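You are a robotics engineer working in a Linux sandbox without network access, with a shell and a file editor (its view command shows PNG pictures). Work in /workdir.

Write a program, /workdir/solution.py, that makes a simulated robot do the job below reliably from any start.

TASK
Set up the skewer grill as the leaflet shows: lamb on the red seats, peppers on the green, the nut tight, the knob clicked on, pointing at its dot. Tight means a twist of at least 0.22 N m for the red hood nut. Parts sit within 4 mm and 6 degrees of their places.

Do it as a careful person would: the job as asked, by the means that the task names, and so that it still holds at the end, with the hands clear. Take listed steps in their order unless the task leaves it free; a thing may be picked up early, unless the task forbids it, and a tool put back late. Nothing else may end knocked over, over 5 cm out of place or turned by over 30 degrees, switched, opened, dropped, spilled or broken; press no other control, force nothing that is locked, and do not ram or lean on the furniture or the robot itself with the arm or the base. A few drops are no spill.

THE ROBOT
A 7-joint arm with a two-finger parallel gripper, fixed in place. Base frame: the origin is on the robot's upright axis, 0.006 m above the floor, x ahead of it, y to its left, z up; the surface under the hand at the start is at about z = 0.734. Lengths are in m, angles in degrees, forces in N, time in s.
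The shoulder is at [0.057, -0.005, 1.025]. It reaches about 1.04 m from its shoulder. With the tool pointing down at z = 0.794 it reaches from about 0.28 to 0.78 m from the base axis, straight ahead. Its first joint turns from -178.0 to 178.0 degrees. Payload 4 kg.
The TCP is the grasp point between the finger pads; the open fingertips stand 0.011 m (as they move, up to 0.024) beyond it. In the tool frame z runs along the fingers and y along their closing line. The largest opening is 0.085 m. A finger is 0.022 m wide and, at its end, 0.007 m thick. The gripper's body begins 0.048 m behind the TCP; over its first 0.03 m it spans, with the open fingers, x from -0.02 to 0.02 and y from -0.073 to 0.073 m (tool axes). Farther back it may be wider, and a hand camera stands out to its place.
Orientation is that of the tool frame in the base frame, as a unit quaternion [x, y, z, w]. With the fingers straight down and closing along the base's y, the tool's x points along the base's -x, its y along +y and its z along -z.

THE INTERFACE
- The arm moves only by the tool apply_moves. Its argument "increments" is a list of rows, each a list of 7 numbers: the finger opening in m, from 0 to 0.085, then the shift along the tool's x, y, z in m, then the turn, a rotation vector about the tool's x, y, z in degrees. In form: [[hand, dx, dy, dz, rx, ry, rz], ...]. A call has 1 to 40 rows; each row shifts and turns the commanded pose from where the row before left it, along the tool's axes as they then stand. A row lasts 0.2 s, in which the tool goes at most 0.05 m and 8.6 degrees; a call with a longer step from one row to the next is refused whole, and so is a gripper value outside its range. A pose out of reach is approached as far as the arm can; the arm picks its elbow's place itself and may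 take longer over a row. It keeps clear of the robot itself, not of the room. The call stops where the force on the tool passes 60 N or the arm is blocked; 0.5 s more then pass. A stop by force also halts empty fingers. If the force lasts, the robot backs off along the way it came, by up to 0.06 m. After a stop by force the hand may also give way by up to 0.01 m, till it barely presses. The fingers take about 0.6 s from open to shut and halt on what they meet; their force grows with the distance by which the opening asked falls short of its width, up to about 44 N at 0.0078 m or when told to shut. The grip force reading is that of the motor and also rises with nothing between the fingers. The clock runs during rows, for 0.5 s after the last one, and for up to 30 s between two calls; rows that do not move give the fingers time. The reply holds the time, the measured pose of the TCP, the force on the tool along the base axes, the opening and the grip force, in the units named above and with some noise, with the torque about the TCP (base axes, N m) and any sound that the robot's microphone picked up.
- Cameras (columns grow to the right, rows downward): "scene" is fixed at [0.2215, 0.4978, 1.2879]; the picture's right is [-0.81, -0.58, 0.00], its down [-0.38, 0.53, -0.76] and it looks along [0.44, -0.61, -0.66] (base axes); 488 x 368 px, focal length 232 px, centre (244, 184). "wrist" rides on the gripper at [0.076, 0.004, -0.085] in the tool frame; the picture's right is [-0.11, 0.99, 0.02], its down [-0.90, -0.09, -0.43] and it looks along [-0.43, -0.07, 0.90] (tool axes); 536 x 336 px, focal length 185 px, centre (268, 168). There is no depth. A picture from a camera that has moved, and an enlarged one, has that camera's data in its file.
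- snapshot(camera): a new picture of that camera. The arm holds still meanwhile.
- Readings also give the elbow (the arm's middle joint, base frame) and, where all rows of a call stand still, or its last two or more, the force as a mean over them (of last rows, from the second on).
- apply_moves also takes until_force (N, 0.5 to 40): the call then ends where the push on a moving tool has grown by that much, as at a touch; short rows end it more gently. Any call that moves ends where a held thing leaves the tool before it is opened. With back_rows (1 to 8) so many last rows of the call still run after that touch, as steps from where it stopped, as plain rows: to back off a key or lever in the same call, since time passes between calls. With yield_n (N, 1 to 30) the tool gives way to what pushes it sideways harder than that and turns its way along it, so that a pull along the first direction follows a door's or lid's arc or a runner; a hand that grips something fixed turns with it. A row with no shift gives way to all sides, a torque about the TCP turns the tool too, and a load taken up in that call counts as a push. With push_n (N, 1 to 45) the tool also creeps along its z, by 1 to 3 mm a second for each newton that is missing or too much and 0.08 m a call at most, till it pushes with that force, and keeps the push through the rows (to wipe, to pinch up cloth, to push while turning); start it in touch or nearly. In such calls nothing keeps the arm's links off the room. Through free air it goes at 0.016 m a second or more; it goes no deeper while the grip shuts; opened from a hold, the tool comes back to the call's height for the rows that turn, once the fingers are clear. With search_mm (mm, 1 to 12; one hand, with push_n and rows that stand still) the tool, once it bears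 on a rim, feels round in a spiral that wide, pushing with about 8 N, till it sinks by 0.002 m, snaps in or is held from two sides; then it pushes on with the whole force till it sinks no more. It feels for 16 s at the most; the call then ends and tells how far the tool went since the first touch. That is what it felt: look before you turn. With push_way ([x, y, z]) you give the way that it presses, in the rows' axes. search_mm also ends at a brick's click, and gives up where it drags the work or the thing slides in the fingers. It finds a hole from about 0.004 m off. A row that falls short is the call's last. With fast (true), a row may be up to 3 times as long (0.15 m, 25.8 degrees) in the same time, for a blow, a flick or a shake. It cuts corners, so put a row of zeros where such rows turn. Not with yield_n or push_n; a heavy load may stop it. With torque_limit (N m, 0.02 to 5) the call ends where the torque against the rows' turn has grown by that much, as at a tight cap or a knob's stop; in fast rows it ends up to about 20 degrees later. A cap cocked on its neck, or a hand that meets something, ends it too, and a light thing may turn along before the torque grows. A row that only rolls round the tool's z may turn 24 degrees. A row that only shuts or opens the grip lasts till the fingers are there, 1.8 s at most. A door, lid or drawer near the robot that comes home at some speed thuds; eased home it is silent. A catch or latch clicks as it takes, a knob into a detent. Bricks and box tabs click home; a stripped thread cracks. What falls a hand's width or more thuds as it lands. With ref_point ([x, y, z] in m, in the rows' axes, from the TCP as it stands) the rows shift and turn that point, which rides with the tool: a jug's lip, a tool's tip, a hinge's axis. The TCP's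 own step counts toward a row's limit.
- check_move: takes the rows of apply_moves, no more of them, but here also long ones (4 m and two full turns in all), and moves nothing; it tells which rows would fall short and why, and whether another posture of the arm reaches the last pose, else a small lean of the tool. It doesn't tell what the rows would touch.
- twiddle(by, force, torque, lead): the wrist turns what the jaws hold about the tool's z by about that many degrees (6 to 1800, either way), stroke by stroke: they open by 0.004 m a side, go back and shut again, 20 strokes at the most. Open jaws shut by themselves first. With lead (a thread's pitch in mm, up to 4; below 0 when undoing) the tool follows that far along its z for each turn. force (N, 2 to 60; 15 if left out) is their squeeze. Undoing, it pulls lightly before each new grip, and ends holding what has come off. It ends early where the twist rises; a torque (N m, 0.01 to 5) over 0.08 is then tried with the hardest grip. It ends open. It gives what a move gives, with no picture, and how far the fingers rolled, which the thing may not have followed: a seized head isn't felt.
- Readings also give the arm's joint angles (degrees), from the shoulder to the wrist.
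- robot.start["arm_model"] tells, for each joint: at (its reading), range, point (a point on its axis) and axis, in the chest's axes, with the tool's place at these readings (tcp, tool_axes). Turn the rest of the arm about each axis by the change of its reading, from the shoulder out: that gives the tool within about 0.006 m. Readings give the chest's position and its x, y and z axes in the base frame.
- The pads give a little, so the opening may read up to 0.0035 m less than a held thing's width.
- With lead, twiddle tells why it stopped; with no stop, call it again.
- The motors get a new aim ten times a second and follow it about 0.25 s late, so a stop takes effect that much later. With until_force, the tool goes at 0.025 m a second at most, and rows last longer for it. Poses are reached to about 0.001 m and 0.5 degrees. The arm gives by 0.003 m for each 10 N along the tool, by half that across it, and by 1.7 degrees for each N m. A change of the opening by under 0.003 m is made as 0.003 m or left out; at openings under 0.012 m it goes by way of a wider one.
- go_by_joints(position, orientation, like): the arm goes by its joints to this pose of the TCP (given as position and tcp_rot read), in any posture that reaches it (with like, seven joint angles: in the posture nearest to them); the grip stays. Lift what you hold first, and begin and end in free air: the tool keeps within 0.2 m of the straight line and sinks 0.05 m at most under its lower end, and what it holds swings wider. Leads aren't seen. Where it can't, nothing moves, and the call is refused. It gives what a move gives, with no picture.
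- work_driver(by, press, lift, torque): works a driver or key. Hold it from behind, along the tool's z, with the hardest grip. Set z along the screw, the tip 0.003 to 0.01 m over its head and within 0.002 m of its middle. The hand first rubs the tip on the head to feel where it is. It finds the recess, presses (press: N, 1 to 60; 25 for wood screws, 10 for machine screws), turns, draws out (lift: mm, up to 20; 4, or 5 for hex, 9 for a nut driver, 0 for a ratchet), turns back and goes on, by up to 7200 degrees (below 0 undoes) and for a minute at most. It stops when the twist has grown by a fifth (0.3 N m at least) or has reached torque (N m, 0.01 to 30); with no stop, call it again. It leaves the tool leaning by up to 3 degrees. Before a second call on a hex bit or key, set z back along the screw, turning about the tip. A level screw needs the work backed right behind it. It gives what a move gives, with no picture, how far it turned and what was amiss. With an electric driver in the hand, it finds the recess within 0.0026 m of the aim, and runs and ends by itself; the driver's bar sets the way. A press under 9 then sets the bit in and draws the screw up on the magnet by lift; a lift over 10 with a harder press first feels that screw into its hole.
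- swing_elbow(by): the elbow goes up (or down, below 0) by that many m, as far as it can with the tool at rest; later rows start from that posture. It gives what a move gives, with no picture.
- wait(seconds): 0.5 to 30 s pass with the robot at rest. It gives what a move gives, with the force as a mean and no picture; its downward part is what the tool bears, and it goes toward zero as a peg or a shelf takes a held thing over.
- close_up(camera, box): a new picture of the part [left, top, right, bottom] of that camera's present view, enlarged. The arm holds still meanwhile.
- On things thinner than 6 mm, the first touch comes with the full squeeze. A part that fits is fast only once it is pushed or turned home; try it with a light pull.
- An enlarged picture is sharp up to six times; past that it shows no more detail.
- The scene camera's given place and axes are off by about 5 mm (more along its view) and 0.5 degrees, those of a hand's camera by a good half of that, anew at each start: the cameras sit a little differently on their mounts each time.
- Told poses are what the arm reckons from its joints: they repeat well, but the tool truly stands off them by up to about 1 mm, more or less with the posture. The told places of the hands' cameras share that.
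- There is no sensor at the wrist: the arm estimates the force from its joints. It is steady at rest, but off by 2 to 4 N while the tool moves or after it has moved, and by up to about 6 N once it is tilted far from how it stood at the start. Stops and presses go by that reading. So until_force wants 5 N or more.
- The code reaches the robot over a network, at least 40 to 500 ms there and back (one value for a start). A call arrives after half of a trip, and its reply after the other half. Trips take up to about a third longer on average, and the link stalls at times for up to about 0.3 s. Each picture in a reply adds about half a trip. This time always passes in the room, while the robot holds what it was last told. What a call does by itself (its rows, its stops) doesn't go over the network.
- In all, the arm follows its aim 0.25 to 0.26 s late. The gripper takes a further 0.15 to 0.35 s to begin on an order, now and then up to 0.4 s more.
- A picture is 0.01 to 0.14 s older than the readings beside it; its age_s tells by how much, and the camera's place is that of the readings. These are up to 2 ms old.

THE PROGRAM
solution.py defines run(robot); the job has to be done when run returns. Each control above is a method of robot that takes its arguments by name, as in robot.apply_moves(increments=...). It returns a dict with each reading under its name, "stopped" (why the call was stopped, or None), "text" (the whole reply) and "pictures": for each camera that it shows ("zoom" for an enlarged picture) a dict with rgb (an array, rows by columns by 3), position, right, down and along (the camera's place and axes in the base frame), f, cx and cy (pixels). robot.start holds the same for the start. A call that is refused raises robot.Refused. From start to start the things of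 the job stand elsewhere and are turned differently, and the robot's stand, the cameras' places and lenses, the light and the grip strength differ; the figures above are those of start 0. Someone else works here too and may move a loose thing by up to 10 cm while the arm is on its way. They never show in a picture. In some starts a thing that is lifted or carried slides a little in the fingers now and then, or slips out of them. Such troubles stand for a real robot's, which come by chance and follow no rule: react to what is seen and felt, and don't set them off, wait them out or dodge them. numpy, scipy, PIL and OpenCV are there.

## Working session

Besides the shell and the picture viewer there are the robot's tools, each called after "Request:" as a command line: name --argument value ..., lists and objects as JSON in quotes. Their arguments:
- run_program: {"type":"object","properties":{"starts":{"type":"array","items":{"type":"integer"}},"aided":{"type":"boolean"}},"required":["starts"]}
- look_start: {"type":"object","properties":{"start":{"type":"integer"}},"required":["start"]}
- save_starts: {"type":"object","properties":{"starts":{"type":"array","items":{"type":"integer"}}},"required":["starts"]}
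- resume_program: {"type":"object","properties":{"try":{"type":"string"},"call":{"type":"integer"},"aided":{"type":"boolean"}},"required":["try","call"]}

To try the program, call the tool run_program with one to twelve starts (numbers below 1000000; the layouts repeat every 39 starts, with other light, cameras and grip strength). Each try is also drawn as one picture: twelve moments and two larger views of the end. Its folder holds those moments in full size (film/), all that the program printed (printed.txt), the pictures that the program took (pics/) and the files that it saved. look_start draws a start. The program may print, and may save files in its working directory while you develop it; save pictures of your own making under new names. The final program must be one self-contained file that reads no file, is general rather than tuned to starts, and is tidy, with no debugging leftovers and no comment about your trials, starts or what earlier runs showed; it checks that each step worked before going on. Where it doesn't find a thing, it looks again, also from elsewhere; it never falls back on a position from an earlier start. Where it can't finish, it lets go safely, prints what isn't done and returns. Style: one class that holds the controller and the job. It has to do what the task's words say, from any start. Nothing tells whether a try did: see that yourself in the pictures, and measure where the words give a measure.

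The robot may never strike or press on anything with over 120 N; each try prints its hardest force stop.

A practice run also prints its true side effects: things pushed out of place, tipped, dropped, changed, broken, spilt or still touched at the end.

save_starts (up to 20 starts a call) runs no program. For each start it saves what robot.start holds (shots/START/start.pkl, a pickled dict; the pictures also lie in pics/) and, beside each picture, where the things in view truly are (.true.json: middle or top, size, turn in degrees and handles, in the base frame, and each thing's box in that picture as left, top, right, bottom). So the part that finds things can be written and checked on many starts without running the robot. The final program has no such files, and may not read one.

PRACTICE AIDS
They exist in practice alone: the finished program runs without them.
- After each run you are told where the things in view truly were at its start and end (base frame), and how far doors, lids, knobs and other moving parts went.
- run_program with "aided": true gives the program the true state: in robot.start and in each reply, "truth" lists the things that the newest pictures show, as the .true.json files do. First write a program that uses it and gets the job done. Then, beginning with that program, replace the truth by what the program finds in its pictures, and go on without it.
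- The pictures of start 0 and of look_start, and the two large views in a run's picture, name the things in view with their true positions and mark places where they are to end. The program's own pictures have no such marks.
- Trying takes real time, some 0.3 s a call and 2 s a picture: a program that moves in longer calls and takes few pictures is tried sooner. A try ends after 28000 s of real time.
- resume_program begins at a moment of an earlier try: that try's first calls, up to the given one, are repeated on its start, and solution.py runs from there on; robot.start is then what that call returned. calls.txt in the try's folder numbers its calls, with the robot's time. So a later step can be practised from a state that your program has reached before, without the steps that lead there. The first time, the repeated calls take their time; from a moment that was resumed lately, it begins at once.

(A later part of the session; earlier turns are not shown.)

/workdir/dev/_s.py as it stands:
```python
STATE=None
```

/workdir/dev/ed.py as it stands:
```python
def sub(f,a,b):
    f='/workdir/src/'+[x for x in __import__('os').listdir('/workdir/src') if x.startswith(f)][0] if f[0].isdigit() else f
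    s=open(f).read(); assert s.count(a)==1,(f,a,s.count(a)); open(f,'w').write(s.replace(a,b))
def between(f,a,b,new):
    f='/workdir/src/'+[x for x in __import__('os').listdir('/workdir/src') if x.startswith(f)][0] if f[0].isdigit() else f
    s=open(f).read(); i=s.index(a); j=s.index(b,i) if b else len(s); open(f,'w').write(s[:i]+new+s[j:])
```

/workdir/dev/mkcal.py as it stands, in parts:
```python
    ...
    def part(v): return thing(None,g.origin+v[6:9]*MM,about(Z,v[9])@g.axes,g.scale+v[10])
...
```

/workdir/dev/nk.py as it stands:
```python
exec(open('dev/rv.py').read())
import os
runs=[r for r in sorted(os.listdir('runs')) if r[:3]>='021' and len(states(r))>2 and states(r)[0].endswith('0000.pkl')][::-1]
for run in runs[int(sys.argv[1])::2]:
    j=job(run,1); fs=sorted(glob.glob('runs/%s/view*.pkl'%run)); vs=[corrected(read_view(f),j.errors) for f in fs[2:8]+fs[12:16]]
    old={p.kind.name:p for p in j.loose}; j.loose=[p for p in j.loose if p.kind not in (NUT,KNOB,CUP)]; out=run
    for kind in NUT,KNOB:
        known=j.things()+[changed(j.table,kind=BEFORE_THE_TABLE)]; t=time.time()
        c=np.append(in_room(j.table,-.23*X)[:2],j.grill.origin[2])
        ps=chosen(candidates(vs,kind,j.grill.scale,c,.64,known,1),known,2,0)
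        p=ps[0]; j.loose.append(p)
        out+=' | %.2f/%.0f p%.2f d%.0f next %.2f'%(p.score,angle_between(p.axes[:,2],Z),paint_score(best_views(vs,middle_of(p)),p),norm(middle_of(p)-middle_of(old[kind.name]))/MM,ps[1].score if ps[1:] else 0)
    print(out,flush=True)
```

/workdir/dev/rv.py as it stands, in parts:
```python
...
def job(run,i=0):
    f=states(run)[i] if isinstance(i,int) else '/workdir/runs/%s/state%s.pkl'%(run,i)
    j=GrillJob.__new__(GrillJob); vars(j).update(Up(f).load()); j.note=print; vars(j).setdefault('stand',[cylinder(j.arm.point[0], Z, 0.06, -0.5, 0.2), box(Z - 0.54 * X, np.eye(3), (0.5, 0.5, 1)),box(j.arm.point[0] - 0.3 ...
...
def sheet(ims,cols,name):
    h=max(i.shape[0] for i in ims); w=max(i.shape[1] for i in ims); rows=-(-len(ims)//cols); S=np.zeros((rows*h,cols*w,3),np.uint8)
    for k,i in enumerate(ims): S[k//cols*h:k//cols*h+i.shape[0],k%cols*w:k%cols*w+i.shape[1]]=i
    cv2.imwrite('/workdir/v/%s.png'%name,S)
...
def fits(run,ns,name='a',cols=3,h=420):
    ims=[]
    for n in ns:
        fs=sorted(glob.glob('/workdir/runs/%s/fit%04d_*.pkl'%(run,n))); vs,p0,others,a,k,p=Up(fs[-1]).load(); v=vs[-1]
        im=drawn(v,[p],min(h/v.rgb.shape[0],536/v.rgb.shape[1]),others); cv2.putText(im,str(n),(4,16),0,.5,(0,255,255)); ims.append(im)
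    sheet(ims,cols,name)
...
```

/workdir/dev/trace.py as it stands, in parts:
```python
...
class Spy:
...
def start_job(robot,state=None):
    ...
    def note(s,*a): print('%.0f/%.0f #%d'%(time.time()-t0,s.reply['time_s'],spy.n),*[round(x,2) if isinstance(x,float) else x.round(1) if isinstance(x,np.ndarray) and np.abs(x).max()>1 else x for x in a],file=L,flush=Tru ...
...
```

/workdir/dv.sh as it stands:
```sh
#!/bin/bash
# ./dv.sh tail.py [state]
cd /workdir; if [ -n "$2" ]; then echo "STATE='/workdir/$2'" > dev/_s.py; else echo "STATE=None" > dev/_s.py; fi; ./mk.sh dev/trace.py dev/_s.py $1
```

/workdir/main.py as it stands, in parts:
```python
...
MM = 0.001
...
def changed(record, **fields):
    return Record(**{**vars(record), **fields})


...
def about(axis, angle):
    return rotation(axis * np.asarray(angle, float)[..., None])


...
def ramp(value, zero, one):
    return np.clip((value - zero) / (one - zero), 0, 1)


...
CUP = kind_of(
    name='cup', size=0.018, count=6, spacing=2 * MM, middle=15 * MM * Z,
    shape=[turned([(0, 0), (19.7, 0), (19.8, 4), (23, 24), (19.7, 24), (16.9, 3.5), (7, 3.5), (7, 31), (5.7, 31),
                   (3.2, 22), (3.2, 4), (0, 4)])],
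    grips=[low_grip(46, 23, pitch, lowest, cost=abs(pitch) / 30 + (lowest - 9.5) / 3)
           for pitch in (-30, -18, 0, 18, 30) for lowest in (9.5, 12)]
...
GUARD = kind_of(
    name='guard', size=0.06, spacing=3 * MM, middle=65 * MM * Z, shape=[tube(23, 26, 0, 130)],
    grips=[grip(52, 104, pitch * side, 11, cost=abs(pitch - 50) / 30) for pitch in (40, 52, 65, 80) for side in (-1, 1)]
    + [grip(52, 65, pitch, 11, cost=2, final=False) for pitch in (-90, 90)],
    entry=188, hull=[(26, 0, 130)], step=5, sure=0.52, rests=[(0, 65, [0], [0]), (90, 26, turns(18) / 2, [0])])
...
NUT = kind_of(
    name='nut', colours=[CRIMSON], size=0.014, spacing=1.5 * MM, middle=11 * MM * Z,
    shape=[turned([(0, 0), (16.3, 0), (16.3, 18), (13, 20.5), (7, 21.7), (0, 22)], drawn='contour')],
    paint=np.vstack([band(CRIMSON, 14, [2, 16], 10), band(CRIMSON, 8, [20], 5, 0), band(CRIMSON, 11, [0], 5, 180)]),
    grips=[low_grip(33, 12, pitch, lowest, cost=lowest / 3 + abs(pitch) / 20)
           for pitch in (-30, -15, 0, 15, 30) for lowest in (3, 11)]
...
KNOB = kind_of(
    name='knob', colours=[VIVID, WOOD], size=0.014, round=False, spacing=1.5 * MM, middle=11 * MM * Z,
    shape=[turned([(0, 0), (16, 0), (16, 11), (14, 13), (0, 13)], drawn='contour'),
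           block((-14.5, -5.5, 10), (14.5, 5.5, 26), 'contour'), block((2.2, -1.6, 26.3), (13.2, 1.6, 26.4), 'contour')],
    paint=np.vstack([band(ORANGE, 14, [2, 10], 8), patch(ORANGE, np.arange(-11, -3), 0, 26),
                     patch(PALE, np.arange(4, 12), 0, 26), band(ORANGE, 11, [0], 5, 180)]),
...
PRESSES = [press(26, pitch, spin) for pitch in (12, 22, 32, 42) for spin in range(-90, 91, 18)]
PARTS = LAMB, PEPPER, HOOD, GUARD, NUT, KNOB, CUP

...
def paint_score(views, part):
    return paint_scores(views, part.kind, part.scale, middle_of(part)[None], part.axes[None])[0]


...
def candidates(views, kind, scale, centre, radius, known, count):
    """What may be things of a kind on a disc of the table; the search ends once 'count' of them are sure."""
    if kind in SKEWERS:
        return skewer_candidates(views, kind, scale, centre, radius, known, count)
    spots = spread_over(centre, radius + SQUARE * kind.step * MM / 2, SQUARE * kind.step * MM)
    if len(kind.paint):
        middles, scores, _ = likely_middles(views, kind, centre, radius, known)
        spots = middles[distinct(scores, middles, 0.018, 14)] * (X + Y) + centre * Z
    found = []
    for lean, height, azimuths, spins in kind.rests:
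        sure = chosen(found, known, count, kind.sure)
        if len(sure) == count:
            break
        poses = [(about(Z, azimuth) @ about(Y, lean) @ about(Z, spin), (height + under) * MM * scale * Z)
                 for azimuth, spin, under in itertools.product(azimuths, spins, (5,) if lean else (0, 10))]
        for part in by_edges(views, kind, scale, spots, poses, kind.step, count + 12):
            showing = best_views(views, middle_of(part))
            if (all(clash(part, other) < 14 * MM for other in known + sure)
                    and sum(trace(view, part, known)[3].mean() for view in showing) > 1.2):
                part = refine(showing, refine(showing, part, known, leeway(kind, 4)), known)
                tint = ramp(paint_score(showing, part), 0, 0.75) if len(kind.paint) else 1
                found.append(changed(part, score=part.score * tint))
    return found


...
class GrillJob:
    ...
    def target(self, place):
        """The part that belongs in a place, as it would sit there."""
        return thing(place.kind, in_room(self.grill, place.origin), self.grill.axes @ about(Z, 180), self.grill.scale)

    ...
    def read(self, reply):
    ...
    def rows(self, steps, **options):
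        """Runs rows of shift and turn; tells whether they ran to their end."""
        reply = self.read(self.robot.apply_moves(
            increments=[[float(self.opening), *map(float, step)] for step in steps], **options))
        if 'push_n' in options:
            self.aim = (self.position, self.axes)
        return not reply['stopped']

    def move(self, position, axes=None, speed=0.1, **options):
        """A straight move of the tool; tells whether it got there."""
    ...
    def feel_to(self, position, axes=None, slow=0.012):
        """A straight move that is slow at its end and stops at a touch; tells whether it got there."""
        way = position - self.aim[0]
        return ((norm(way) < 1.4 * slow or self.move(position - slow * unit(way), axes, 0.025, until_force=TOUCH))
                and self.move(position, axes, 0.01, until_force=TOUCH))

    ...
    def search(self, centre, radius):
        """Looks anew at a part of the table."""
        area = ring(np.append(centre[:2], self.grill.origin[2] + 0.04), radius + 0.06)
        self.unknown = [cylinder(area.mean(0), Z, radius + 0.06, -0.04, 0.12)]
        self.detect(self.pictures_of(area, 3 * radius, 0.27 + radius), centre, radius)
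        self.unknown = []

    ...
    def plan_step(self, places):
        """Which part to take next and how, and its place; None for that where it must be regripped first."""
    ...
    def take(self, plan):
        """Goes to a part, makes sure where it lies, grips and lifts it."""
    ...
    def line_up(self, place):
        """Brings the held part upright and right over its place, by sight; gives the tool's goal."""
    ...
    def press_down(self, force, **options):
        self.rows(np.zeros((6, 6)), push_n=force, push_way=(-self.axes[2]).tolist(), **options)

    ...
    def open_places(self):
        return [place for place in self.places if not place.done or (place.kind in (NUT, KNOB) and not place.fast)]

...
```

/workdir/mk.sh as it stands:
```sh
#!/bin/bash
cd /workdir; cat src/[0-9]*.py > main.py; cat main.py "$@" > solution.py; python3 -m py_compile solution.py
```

```bash
cd /workdir && pkill -f nk.py; cat > /tmp/e.py <<'E'
exec(open('dev/ed.py').read())
sub('35','HOOD, GUARD, NUT, KNOB, CUP','HOOD, GUARD, KNOB, NUT, CUP')
sub('45','''                tint = ramp(paint_score(showing, part), 0, 0.75) if len(kind.paint) else 1
                found.append(changed(part, score=part.score * tint))
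''','''                tint = max(paint_score([view], part) for view in showing) if len(kind.paint) else 1
                found.append(changed(part, score=part.score * ramp(tint, 0, 0.78)))
''')
E
python /tmp/e.py && ./mk.sh && sed -i 's/for kind in NUT,KNOB:/for kind in KNOB,NUT:/; s/paint_score(best_views(vs,middle_of(p)),p)/max(paint_score([v],p) for v in best_views(vs,middle_of(p)))/' dev/nk.py
(timeout 540 python dev/nk.py 0 > /tmp/o0 2>&1 &) ; timeout 540 python dev/nk.py 1 > /tmp/o1 2>&1; sleep 3; cat /tmp/o0 /tmp/o1 | sed 's/_start/ /'
```

```text
030 68 | 0.68/2 p0.81 d0 next 0.10 | 0.73/2 p0.80 d0 next 0.00
030 65 | 0.76/2 p0.81 d0 next 0.21 | 0.84/3 p0.80 d0 next 0.04
030 56 | 0.73/2 p0.82 d36 next 0.13 | 0.74/3 p0.80 d36 next 0.07
029 62 | 0.52/21 p0.81 d0 next 0.11 | 0.66/4 p0.82 d0 next 0.01
029 57 | 0.75/1 p0.82 d0 next 0.26 | 0.86/2 p0.81 d0 next 0.23
029 54 | 0.69/2 p0.82 d0 next 0.14 | 0.77/3 p0.80 d0 next 0.00
028 52 | 0.71/1 p0.82 d0 next 0.18 | 0.78/3 p0.80 d1 next 0.02
028 46 | 0.63/3 p0.82 d0 next 0.16 | 0.76/5 p0.81 d0 next 0.00
028 41 | 0.77/0 p0.83 d0 next 0.13 | 0.84/3 p0.80 d0 next 0.00
027 61 | 0.74/1 p0.82 d0 next 0.10 | 0.79/4 p0.79 d0 next 0.00
027 5 | 0.77/2 p0.82 d0 next 0.11 | 0.82/2 p0.79 d0 next 0.00
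027 42 | 0.70/1 p0.82 d0 next 0.24 | 0.80/3 p0.82 d0 next 0.00
024 77 | 0.58/0 p0.80 d0 next 0.11 | 0.75/3 p0.79 d0 next 0.03
030 66 | 0.74/1 p0.82 d0 next 0.24 | 0.81/0 p0.81 d0 next 0.00
030 62 | 0.56/20 p0.81 d0 next 0.10 | 0.68/5 p0.82 d1 next 0.01
030 47 | 0.65/23 p0.82 d0 next 0.10 | 0.79/3 p0.81 d0 next 0.02
029 58 | 0.76/2 p0.82 d0 next 0.10 | 0.81/3 p0.82 d0 next 0.02
029 55 | 0.66/2 p0.81 d0 next 0.19 | 0.77/3 p0.82 d0 next 0.00
029 53 | 0.74/2 p0.82 d0 next 0.14 | 0.79/3 p0.79 d0 next 0.00
028 49 | 0.74/2 p0.83 d0 next 0.14 | 0.79/3 p0.82 d0 next 0.01
028 43 | 0.71/2 p0.83 d0 next 0.14 | 0.78/2 p0.80 d0 next 0.00
028 155 | 0.63/2 p0.80 d0 next 0.19 | 0.75/1 p0.79 d0 next 0.02
027 60 | 0.71/3 p0.82 d0 next 0.26 | 0.80/4 p0.81 d0 next 0.00
027 45 | 0.63/2 p0.83 d0 next 0.13 | 0.74/4 p0.83 d0 next 0.01
027 116 | 0.70/1 p0.81 d0 next 0.14 | 0.86/1 p0.79 d0 next 0.02
024 64 | 0.75/2 p0.82 d0 next 0.31 | 0.77/30 p0.78 d0 next 0.00
024 31 | 0.62/1 p0.82 d0 next 0.33 | 0.76/5 p0.83 d1 next 0.00
024 12 | 0.70/1 p0.82 d0 next 0.21 | 0.76/3 p0.82 d0 next 0.03
```

```bash
cd /workdir && python - <<'E'
import glob,re
for f in sorted(glob.glob('/workdir/runs/0[23]*/log.txt'))[-26:]:
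    L=open(f).read().split('\n'); i=[k for k,l in enumerate(L) if 'PLAN nut' in l]
    if not i: continue
    s=[re.sub(r' +',' ',' '.join(l.split()[2:])) for l in L[i[0]:i[0]+16] if re.search('grill|height|searched|sits nut',l)]
    s=[re.sub(r'(\d\.\d)\d+',r'\1',x) for x in s]
    print(f[14:-8].replace('_start',' '),L[i[0]].split('[')[-1][:6],'; '.join(s[:4]).replace('sits nut','S')[:120])
E
ls runs/030_start47/film; cat > /tmp/a.py <<'E'
exec(open('dev/rv.py').read())
fits('030_start47',[690,699,702],'a',3,330)
a=cv2.imread('v/a.png'); fs=sorted(glob.glob('runs/030_start47/film/*'))[-2:]
sheet([a,np.hstack([cv2.resize(cv2.imread(f),(800,600)) for f in fs])],1,'a')
E
python /tmp/a.py
```

```text
025 63 -0.  0 grill 0.4 367 [ 0.4 -0.7 0. ]; height -2.5; S 0.7 [ 0.4 -0.7 -0.9 ] 1.2
027 116  0.259 grill 0.7 342 [ 0.3 -0.4 -0. ]; height 1.3; S 0.8 [-0.1 -1.5 0.5] 2.5; S 0.8 [-0.1 -0.7 0.6] 0.6
027 42 -0.  0 grill 0.6 371 [-0.5 0.0 0. ]; height 1.0; S 0.8 [-0.8 -0.2 0.6] 0.3; S 0.8 [-0.5 -0.1 0.7] 0.6
027 45 -0.  0 grill 0.4 286 [-0.7 0.7 0. ]; height 0.1; S 0.7 [0.7 0.1 0.8] 1.0; S 0.7 [0.7 0.4 0.8] 0.9
027 5  0.259 grill 0.7 333 [-0.3 0.0 -0. ]; height -1.7; S 0.8 [0.8 2.9 1.9] 5.0; S 0.8 [-0.2 0.1 -1.3] 0.5
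027 60 -0.  0 grill 0.4 352 [-0.1 0.3 0. ]; height -0.8; S 0.8 [-1.1 0.1 -0.3] 2.8; S 0.8 [-0.9 0.2 -0.2] 2.1
027 61 -0.  0 grill 0.7 353 [-0.3 -0.5 -0. ]; height 0.6; S 0.8 [ 0.2 -0.1 0.7] 0.7; S 0.8 [ 0.5 -0.1 0.5] 1.4
028 155  0.259 grill 0.7 305 [ 0.7 -0.4 -0. ]; height 1.7; S 0.7 [-0.0 -0.7 -0.4] 1.8; S 0.8 [ 0.4 -0.2 0.5] 0.8
028 41 -0.  0 grill 0.7 366 [-0.3 -0.0 -0. ]; height -0.6; S 0.8 [ 0.2 0.4 -0.0] 1.6; S 0.8 [-0.3 0.5 0.2] 1.7
028 43 -0.  0 grill 0.5 320 [0.2 0.0 0. ]; height 2.0; S 0.8 [ 0.1 -0.9 0.5] 0.9; S 0.8 [ 0.2 -1.4 0.2] 1.3
028 46 -0.  0 grill 0.4 395 [ 0.5 -0.5 0. ]; height 1.0; S 0.8 [ 0.6 -0.1 0.9] 1.6; S 0.7 [ 0.0 -0.2 0.8] 0.7
028 49 -0.  0 grill 0.6 335 [ 0.4 -0.1 0. ]; height 0.9; S 0.8 [0.3 0.0 0.8] 1.5; S 0.8 [ 0.1 -0.1 0.5] 0.6
028 52 -0.  0 grill 0.6 345 [-0.0 0.0 0. ]; height -0.9; S 0.8 [ 0.0 -0.0 -0.1] 0.3; S 0.7 [-0.0 -0.0 -0.0] 0.8
029 53 -0.259 grill 0.6 366 [ 0.7 -0.0 0. ]; height 1.9; S 0.8 [-0.2 0.1 1.1] 1.3; S 0.7 [-0.2 -0.6 0.9] 1.4
029 54 -0.  0 grill 0.6 343 [0.0 0.3 0. ]; height -0.5; S 0.7 [-0.1 -0.2 0.1] 1.4; S 0.8 [-0.1 -0.2 0.1] 0.8
029 55 -0.  0 grill 0.5 304 [-0.1 1.2 0. ]; height 0.1; S 0.7 [ 0.4 -0.0 0.3] 2.5; S 0.7 [0.7 0.3 0.6] 1.6
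029 57  0.259 grill 0.7 338 [-0.2 -0.6 -0. ]; height -1.5; S 0.8 [ 1.1 -0.2 0.3] 2.0; S 0.8 [ 0.4 -0.5 -0.5] 1.2
029 58 -0.  0 grill 0.6 429 [-0.0 0.3 -0. ]; height 0.1; S 0.8 [-0.5 -0.0 -0.0] 0.9; S 0.8 [-0.1 -0.4 0.2] 1.3
030 47 -0.  0 grill 0.6 327 [-1.1 -0.3 0. ]; height 1.6; S 0.8 [-2.1 -2.3 0.1] 3.2; S 0.7 [-1.9 -2.3 -0.1] 2.7
030 56 -0.  0 
030 62 -0.  0 grill 0.4 353 [0.0 0.1 0. ]; height -0.5; S 0.6 [ 0.1 -0.8 0.4] 1.3; S 0.6 [ 0.0 -0.8 0.6] 1.3
030 65 -0.  0 grill 0.7 443 [ 0.2 0.3 -0. ]; height -1.2; S 0.7 [ 0.4 0.2 -0.3] 1.0; S 0.7 [ 0.7 0.3 -0.5] 1.2
030 66  0.259 grill 0.7 341 [-0.6 0.7 0. ]; height -0.1; S 0.8 [ 1.5 -1.7 1.8] 4.8; S 0.7 [ 0. -0.4 0.4] 0.9
030 68 -0.  0 grill 0.6 362 [-0.0 -0.0 0. ]; height 1.4; S 0.7 [ 0.3 -0.2 0.7] 1.5; S 0.7 [ 0.2 -0.3 0.9] 1.6
00_0s.png
01_29s.png
02_67s.png
03_119s.png
04_184s.png
05_257s.png
06_318s.png
07_445s.png
08_549s.png
09_681s.png
10_936s.png
11_1010s.pngTraceback (most recent call last):
  File "/tmp/a.py", line 2, in <module>
    fits('030_start47',[690,699,702],'a',3,330)
    ~~~~^^^^^^^^^^^^^^^^^^^^^^^^^^^^^^^^^^^^^^^
  File "<string>", line 30, in fits
IndexError: list index out of range
```

View /workdir/v/a.png

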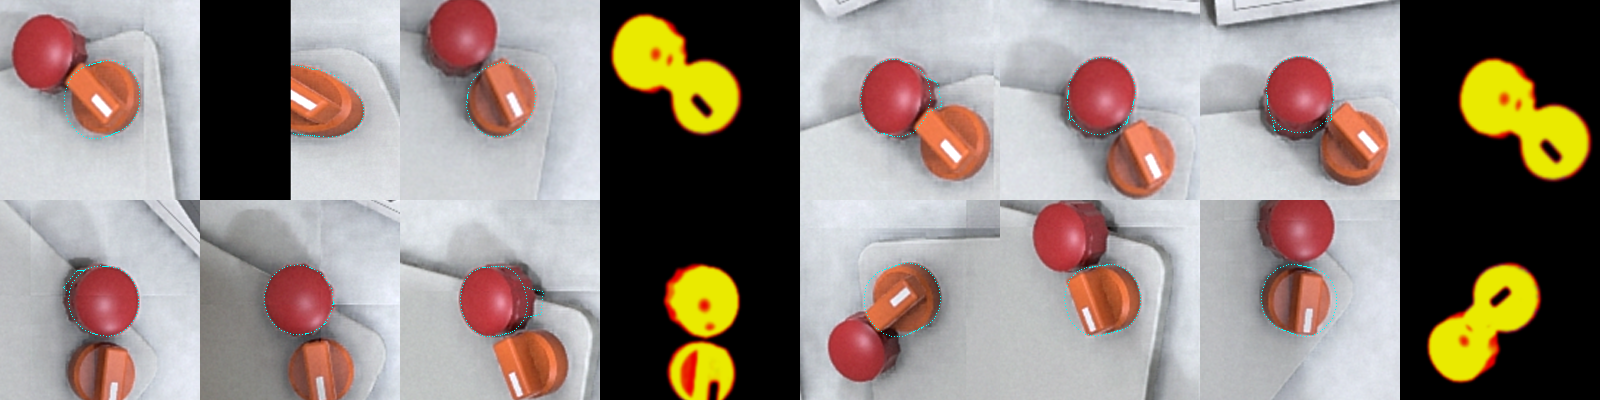

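```bash
cd /workdir && cat > /tmp/a.py <<'E'
exec(open('dev/rv.py').read())
fits('030_start47',[691,699,702],'a',3,330)
a=cv2.imread('v/a.png'); b=cv2.imread('runs/030_start47/film/11_1010s.png'); print(b.shape)
sheet([a,cv2.resize(b,None,fx=1500/b.shape[1],fy=1500/b.shape[1])],1,'a')
print(job('030_start47',-1).grill.scale)
E
python /tmp/a.py; ./tx 030_start47 681 697 | cut -c1-215
```

```text
(400, 640, 3)
1.0147533281198213
681 mv {(7, [0.0455, 0.0, -0.0, 0.0017, 0.0, 0.0, 0.0]), 'until_force': 6} time_s: 963.6 position: [0.609, 0.2994, 0.7846] force: [-0.4, 0.8, -0.6] torque: [-0.05, 0.11, 0.14] gap: 0.0448 force: 0.1 
682 mv {(1, [0.0, 0.0, 0.0, 0.0, 0.0, 0.0, 0.0])} time_s: 965.5 position: [0.609, 0.2994, 0.7849] force: [-0.4, 0.8, -0.5] torque: [-0.04, 0.09, 0.12] gap: 0.0344 force: 49.1 
683 mv {(12, [0.0, -0.0002, -0.0003, -0.0046, 0.0, 0.0, 0.0]), 'until_force': 12} time_s: 968.5 position: [0.6084, 0.3037, 0.84] force: [-0.1, 0.4, -1.2] torque: [0.01, 0.13, -0.16] gap: 0.0344 force: 48.8 
684 wait {'seconds': 0.5} time_s: 969.6 position: [0.6083, 0.3036, 0.8398] force: [-0.2, 0.4, -1.1] torque: [0.03, 0.11, -0.14] gap: 0.0344 force: 48.2 
686 go_by_joints {'position': [0.6086682890516322, 0.3021963053321788, 0.8994991841816222]} time_s: 971.5 position: [0.6087, 0.3018, 0.8996] force: [-0.5, -0.7, -1.7] torque: [0.1, 0.04, -0.09] gap: 0.0344 force: 49
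687 go_by_joints {'position': [0.4935460255635038, 0.0588645258437431, 1.0850089890976018]} time_s: 973.8 position: [0.4934, 0.0588, 1.0853] force: [0.5, 1.1, -0.4] torque: [-0.14, 0.4, -0.07] gap: 0.0344 force: 49.
688 go_by_joints {'position': [0.49394519650666724, 0.05874332286999457, 1.0250947367668992]} time_s: 975.1 position: [0.4944, 0.0589, 1.0256] force: [-0.4, -0.2, -0.9] torque: [0.07, 0.07, 0.04] gap: 0.0344 force: 
689 wait {'seconds': 0.5} time_s: 976.2 position: [0.4944, 0.0588, 1.0255] force: [-0.4, -0.2, -1.2] torque: [0.04, 0.07, 0.02] gap: 0.0344 force: 48.8 
692 mv {(7, [0.0, 0.0, 0.0001, 0.0019, -0.0518, 0.0713, 0.0003]), 'until_force': 6} time_s: 979.2 position: [0.4933, 0.0585, 1.0119] force: [0.6, -0.6, -0.5] torque: [0.08, 0.22, -0.01] gap: 0.0344 force: 48.9 
693 wait {'seconds': 0.5} time_s: 980.3 position: [0.4933, 0.0586, 1.0116] force: [0.5, -0.5, -0.3] torque: [0.05, 0.22, -0.01] gap: 0.0344 force: 48.9 
694 mv {(4, [0.0, 0.0, 0.0001, 0.0015, 0.0, 0.0, 0.0]), 'until_force': 6} time_s: 981.7 position: [0.4927, 0.0577, 1.0072] force: [-0.4, -0.6, 1.8] torque: [0.18, 0.09, 0.17] gap: 0.0344 force: 49.3 
695 mv {(4, [0.0, -0.0, -0.0, 0.0017, 0.0, 0.0, 0.0]), 'until_force': 6} time_s: 982.9 position: [0.4926, 0.0578, 1.0072] force: [-0.1, -0.6, -0.2] torque: [0.19, 0.13, 0.17] gap: 0.0344 force: 48.9 stopped in row 3
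696 mv {(1, [0.0434, 0.0, 0.0, 0.0, 0.0, 0.0, 0.0])} time_s: 983.9 position: [0.4926, 0.0578, 1.0072] force: [-0.1, -0.6, -0.7] torque: [0.15, 0.14, 0.19] gap: 0.044 force: 0.0 
697 mv {(5, [0.0434, -0.0, -0.0, -0.011, 0.0, 0.0, 0.0])} time_s: 985.5 position: [0.4933, 0.0592, 1.0622] force: [-0.9, -0.3, -0.6] torque: [0.13, -0.01, -0.14] gap: 0.044 force: 0.1 
```

View /workdir/v/a.png

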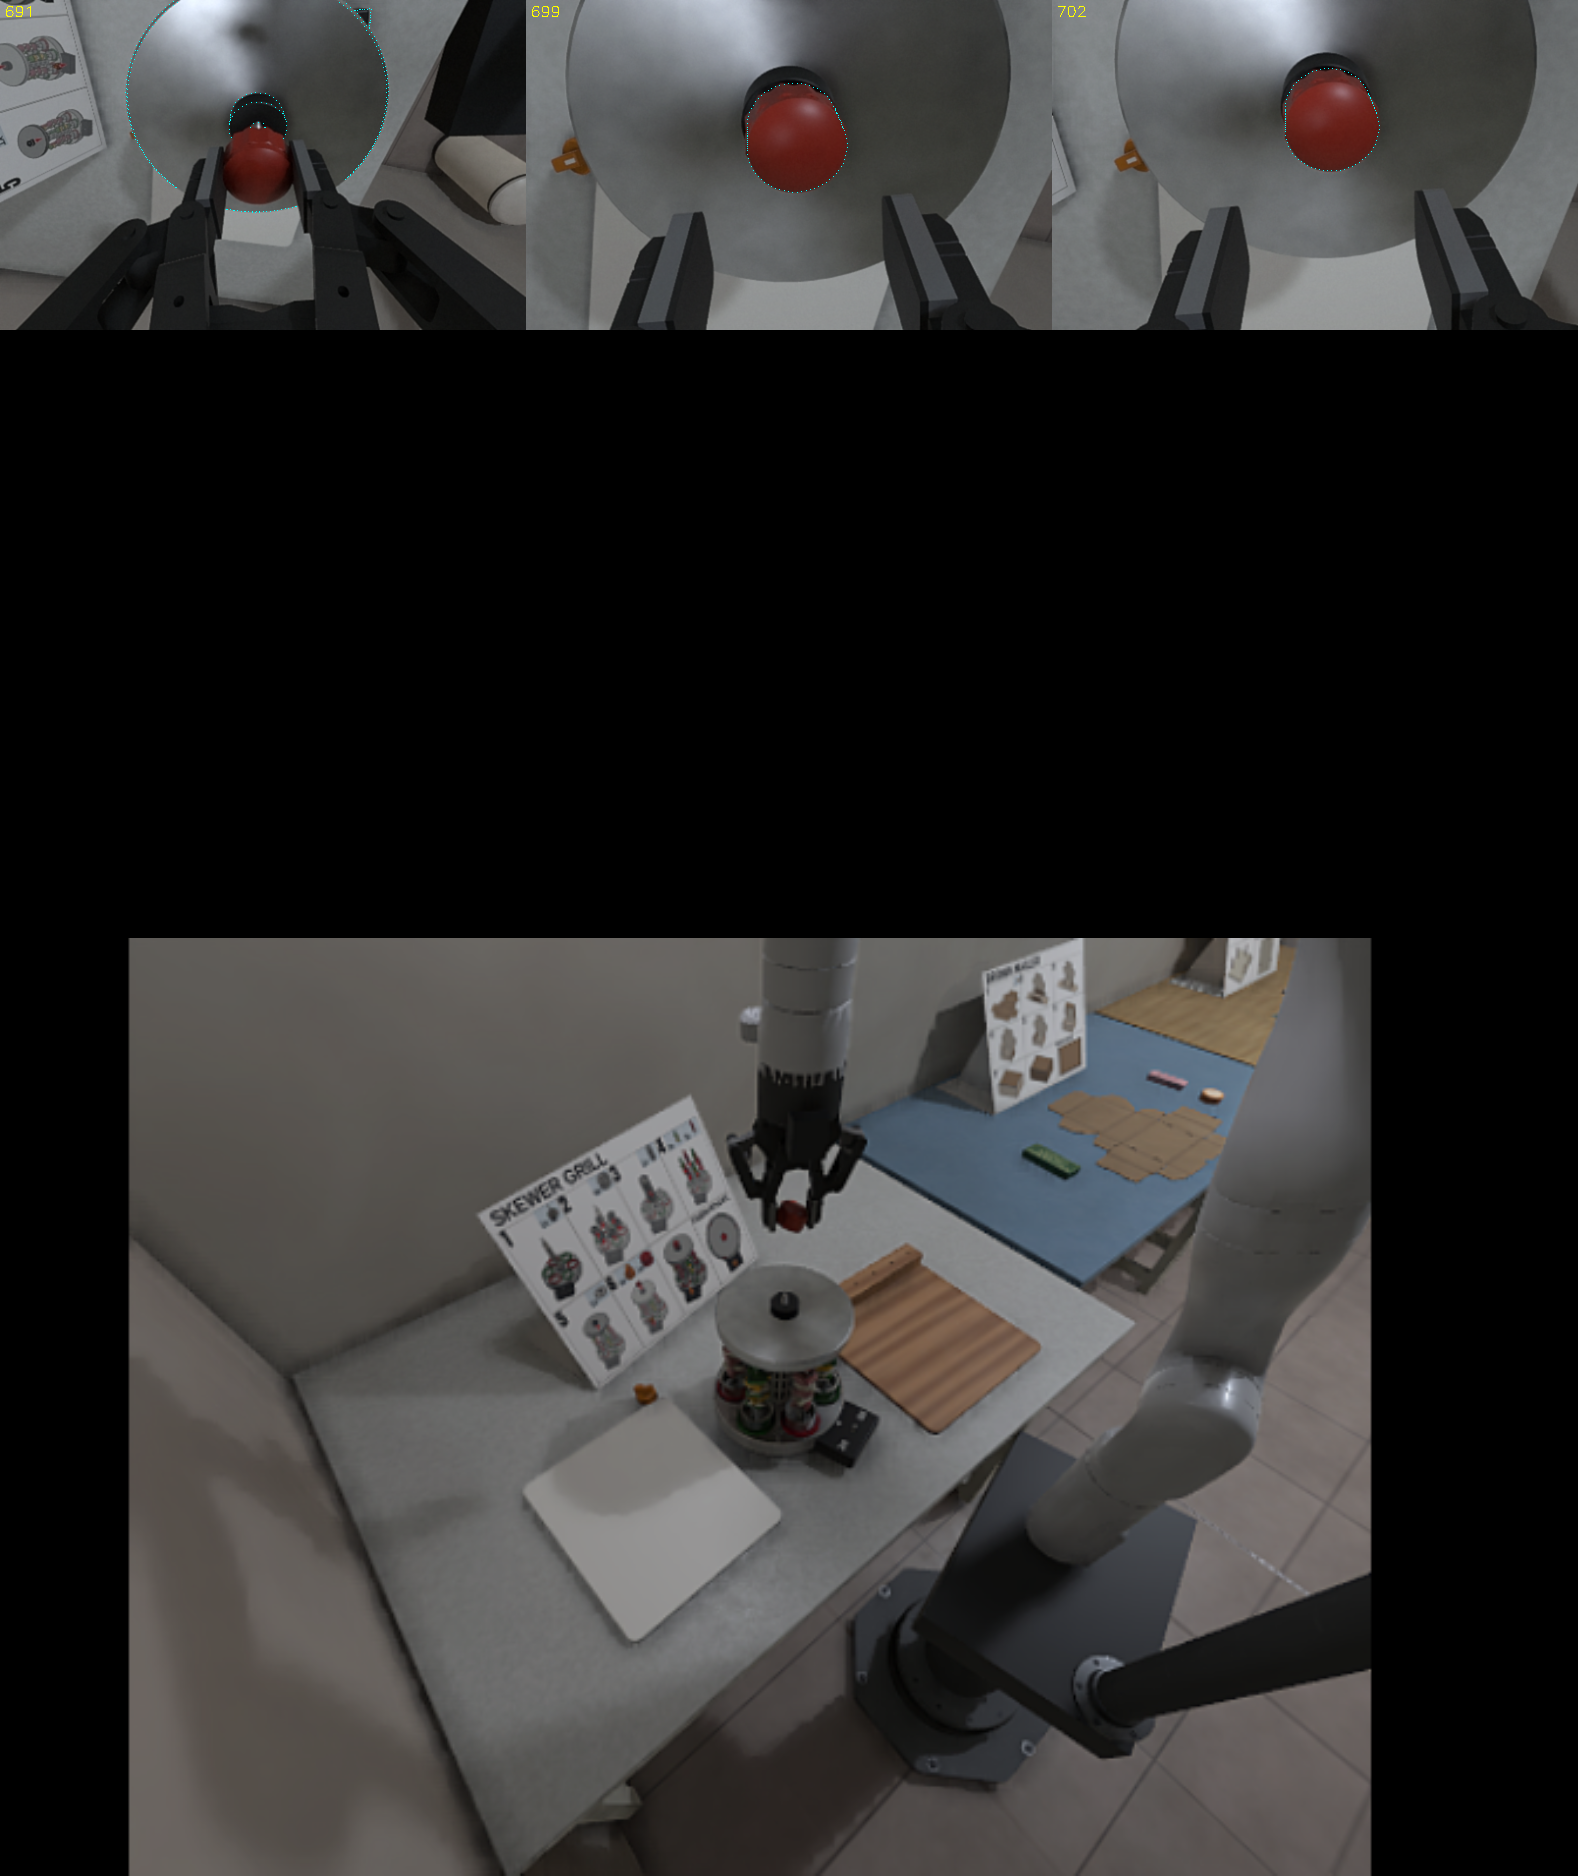

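```bash
cd /workdir && cat > dev/nutx.py <<'E'

def run(robot):
    j,L=start_job(robot,STATE)
    try:
        place=j.open_places()[0]; plan=j.plan_step([place]); j.take(plan)
        position,axes=j.line_up(place); target=j.target(place); above=j.aim[0]
        def show(t): j.note(t,(j.position-position)/MM,j.reply['force'],j.reply['torque'][2],j.reply['finger_gap'],str(j.reply['stopped'])[:70])
        for off,search in (((0,0),0),((2,0),0),((-1.5,-1.5),0),((0,0),1),((2,0),1),((-1.5,-1.5),1),((0,3),1),((0,-2),1)):
            o=np.append(off,0)*MM; j.note('----',off,search)
            j.move(above+o,axes,.02); j.feel_to(position+o-7*MM*Z,slow=.014); show('touch')
            if search: j.press_down(10,search_mm=4); show('search')
            j.rows([[0,0,0,0,0,7.5]]*24,push_n=6); show('turned')
            start,turned=j.aim; j.move(start+3*MM*Z,speed=.01); show('pulled'); j.move(start,speed=.01)
            j.move(start+.3*MM*Z,axes@about(Z,90)); j.move(start+1*MM*Z,axes@about(Z,-30)); show('back')
            free=j.feel_to(above); show('up')
            if not free:
                j.move(j.position+MM*Z,axes@about(Z,-150)); j.feel_to(above); show('up2')
            j.move(above,axes)
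    except BaseException: traceback.print_exc(file=L)
    L.close()
E
./dv.sh dev/nutx.py runs/030_start47/state0671.pkl; grep -n "def strain" -A10 main.py; python - <<'E'
exec(open('/workdir/dev/rv.py').read())
print(job('030_start47',1).arm.limits.T)
E
```

```text
277:def strain(arm, joints):
278-    """How awkward postures are; infinite at the joints' ends."""
279-    room = np.minimum(joints - arm.limits[:, 0], arm.limits[:, 1] - joints)
280-    room[..., 3] = np.minimum(room[..., 3], (joints[..., 3] - 12) / 2)
281-    cost = (np.sum(np.maximum(1 - room / 22, 0) ** 2, -1) * 3 + np.abs(joints[..., 2]) / 100
282-            + (joints[..., 4] / 85) ** 4 + np.maximum(1 - np.abs(joints[..., 5]) / 25, 0) * 3)
283-    return np.where(np.all(room > 5, -1), cost, np.inf)
284-
285-
286-# ---------------------------------------------------------------- pictures
287-
[[ -95.   -6. -175.    2. -175. -117. -175.]
 [  88.  126.  175.  145.  175.  117.  175.]]
```

Request:
resume_program --try "030_start47" --call 671

```text
start 47: the program ran to its end; ended at 1170 s after 99 calls; force stops 0; side effects: grill nut is still touched; picture: runs/031_start47/film.png
truly, at the start (base frame, m): skewer grill middle [0.467, 0.058, 0.865], turned -86.0 degrees; drip cup middle [0.468, 0.434, 0.775], turned 164.0 degrees; drip cup middle [0.427, 0.316, 0.775], turned 27.0 degrees; drip cup middle [0.427, 0.252, 0.775], turned 121.0 degrees; drip cup middle [0.584, 0.412, 0.775], turned -108.0 degrees; drip cup middle [0.502, 0.317, 0.775], turned 33.0 degrees; drip cup middle [0.553, 0.21, 0.775], turned -45.0 degrees; lamb skewer middle [0.657, -0.12, 0.764], turned -60.0 degrees; pepper skewer middle [0.51, -0.263, 0.835], turned -108.0 degrees; lamb skewer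 middle [0.443, -0.177, 0.774], turned 20.0 degrees; pepper skewer middle [0.495, -0.31, 0.835], turned -141.0 degrees; lamb skewer middle [0.569, -0.254, 0.764], turned -29.0 degrees; pepper skewer middle [0.487, -0.356, 0.835], turned -121.0 degrees; heater guard middle [0.722, 0.333, 0.815], turned -72.0 degrees; grill hood middle [0.328, -0.301, 0.774], turned 28.0 degrees; red hood nut middle [0.609, 0.3, 0.77], turned -120.0 degrees
truly, at the end (base frame, m): skewer grill middle [0.468, 0.056, 0.865], turned -86.0 degrees; drip cup middle [0.437, 0.086, 0.805], turned -73.0 degrees; drip cup middle [0.549, 0.093, 0.805], turned 147.0 degrees; drip cup middle [0.441, 0.021, 0.805], turned 21.0 degrees; drip cup middle [0.49, 0.121, 0.805], turned 100.0 degrees; lamb skewer middle [0.436, 0.091, 0.869], turned -77.0 degrees; pepper skewer middle [0.445, 0.022, 0.87], turned -66.0 degrees; lamb skewer middle [0.547, 0.097, 0.869], turned -25.0 degrees; pepper skewer middle [0.486, 0.119, 0.869], turned 87.0 degrees; heater guard middle [0.495, 0.056, 0.855], turned -55.0 degrees; grill hood middle [0.494, 0.058, 0.955], turned 107.0 degrees; red hood nut middle [0.494, 0.059, 1.0], turned -161.0 degrees; orange timer knob middle [0.666, 0.175, 0.767], turned 110.0 degrees; white cutting board middle [0.536, 0.308, 0.753], turned -102.0 degrees; skewer grill leaflet middle [0.827, -0.002, 0.881], turned -92.0 degrees; skewer board middle [0.388, -0.209, 0.768], turned -104.0 degrees
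```

```bash
cd /workdir && ./lg -a 671 800 031_start47 | cut -c1-220 | head -120; cat dev/nutx.py
```

```text
== 031_start47 458/1169 refused 0
#678 pregrasp 0.79 0.8 [-0.012 -0.003 -0.403]
#685 hold 0.76 [-0.701 0.265 0.354] [-0.075 -0.529 -0.006]
#690 hold 0.74 [-0.264 -0.349 0.238] [0.434 -0.106 0.016]
#691 grill 0.65 332 [-1. 0.1 0.]
#693 ---- (0, 0) 0
call 695 apply_moves {'stopped': 'touch'} F [0.2, -0.1, -0.7]
#695 touch [0.911 0.736 0.258] [0.2, -0.1, -0.7] 0.02 0.03 stopped in row 5: the force on the tool changed by as much as was aske
call 696 apply_moves {'out of reach, approached as far as the arm can': 'row 20 (row 20: joint 6, 7 at its end (1 is at the shoulder); short by 0.0 m and 5.0 degrees)'} F [1.8, 3.7, 4.1]
#696 turned [0.4 0.2 -1.2] [1.8, 3.7, 4.1] -0.02 0.03 None
#697 pulled [0.3 0. -1.1] [4.9, 4.8, -1.6] -0.05 0.03 None
#700 back [0.903 -0.279 -0.596] [1.2, 1.6, 3.1] -0.03 0.03 None
#701 up [-0.2 -0.1 3.8] [0.6, -0.2, -2.8] -0.09 0.03 None
#702 ---- (2, 0) 0
call 704 apply_moves {'stopped': 'touch'} F [-0.9, 2.4, 0.1]
#704 touch [0.937 -0.053 -0.831] [-0.9, 2.4, 0.1] 0.0 0.03 stopped in row 5: the force on the tool changed by as much as was aske
call 705 apply_moves {'out of reach, approached as far as the arm can': 'row 20 (row 20: joint 6, 7 at its end (1 is at the shoulder); short by 0.0 m and 6.0 degrees)'} F [-1.4, 4.6, 5.2]
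#705 turned [0.7 0.3 -1.7] [-1.4, 4.6, 5.2] -0.01 0.03 None
#706 pulled [0.6 0.2 -1.7] [-0.1, 3.9, -0.4] -0.1 0.03 None
#709 back [1.2 -0.4 -1.1] [-2.4, 2.2, 3.9] -0.09 0.03 None
#710 up [1.8 -1. 3.3] [-0.4, 0.5, -1.6] -0.2 0.03 None
#711 ---- (-1.5, -1.5) 0
call 713 apply_moves {'stopped': 'touch'} F [-1.0, 0.2, -1.2]
#713 touch [-0.2 -2.6 0.3] [-1.0, 0.2, -1.2] 0.03 0.03 stopped in row 4: the force on the tool changed by as much as was aske
call 714 apply_moves {'out of reach, approached as far as the arm can': 'row 20 (row 20: joint 6, 7 at its end (1 is at the shoulder); short by 0.0 m and 5.0 degrees)'} F [1.4, 7.5, 5.7]
#714 turned [0.1 0.4 -2.4] [1.4, 7.5, 5.7] -0.04 0.03 None
#715 pulled [0.1 0.2 -2.4] [4.8, 8.2, -0.5] -0.11 0.03 None
#718 back [1.3 -1.6 -1.9] [2.3, 1.5, 3.4] -0.11 0.03 None
#719 up [-0.5 -2.7 4.] [0.5, 0.4, -1.3] -0.16 0.03 None
#720 ---- (0, 0) 1
call 722 apply_moves {'stopped': 'touch'} F [-2.8, -1.0, -2.4]
...
#754 turned [0.9 -0.9 -5.7] [-4.3, 7.8, 5.3] -0.05 0.03 None
#755 pulled [0.8 -1. -5.7] [-1.3, 6.9, 1.4] -0.15 0.03 None
#758 back [3.1 -3.2 -4.9] [0.0, 2.4, 3.5] -0.08 0.03 None
#759 up [1.7 -1.7 4.2] [0.1, -0.1, 0.0] -0.16 0.03 None
#760 ---- (0, -2) 1
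call 762 apply_moves {'stopped': 'touch'} F [-0.2, 1.0, -1.0]
#762 touch [1.8 -4. -5.5] [-0.2, 1.0, -1.0] 0.01 0.03 stopped in row 6: the force on the tool changed by as much as was aske
call 763 apply_moves {'stopped': 'stopped in row 6: it sank and bears again, or is held from two sides; the commanded pose is now the measured one', 'the tool went since the first touch': [-0.0001, 0.0, -0.0001
#763 search [1.7 -4. -5.6] [0.6, 0.7, -0.4] 0.01 0.03 stopped in row 6: it sank and bears again, or is held from two sides;
call 764 apply_moves {'out of reach, approached as far as the arm can': 'row 20 (row 20: joint 6, 7 at its end (1 is at the shoulder); short by 0.0 m and 5.0 degrees)'} F [-0.9, 7.8, 5.3]
#764 turned [0.5 -0.8 -6.4] [-0.9, 7.8, 5.3] 0.0 0.03 None
#765 pulled [0.5 -0.8 -6.4] [1.2, 8.8, -0.5] 0.0 0.03 None
#768 back [2.5 -3.7 -5.8] [1.5, 0.1, 3.2] -0.15 0.03 None
#769 up [0.7 -3.2 3.6] [0.7, -0.3, -0.5] -0.17 0.03 None

def run(robot):
    j,L=start_job(robot,STATE)
    try:
        place=j.open_places()[0]; plan=j.plan_step([place]); j.take(plan)
        position,axes=j.line_up(place); target=j.target(place); above=j.aim[0]
        def show(t): j.note(t,(j.position-position)/MM,j.reply['force'],j.reply['torque'][2],j.reply['finger_gap'],str(j.reply['stopped'])[:70])
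        for off,search in (((0,0),0),((2,0),0),((-1.5,-1.5),0),((0,0),1),((2,0),1),((-1.5,-1.5),1),((0,3),1),((0,-2),1)):
            o=np.append(off,0)*MM; j.note('----',off,search)
            j.move(above+o,axes,.02); j.feel_to(position+o-7*MM*Z,slow=.014); show('touch')
            if search: j.press_down(10,search_mm=4); show('search')
            j.rows([[0,0,0,0,0,7.5]]*24,push_n=6); show('turned')
            start,turned=j.aim; j.move(start+3*MM*Z,speed=.01); show('pulled'); j.move(start,speed=.01)
            j.move(start+.3*MM*Z,axes@about(Z,90)); j.move(start+1*MM*Z,axes@about(Z,-30)); show('back')
            free=j.feel_to(above); show('up')
            if not free:
                j.move(j.position+MM*Z,axes@about(Z,-150)); j.feel_to(above); show('up2')
            j.move(above,axes)
    except BaseException: traceback.print_exc(file=L)
    L.close()
```

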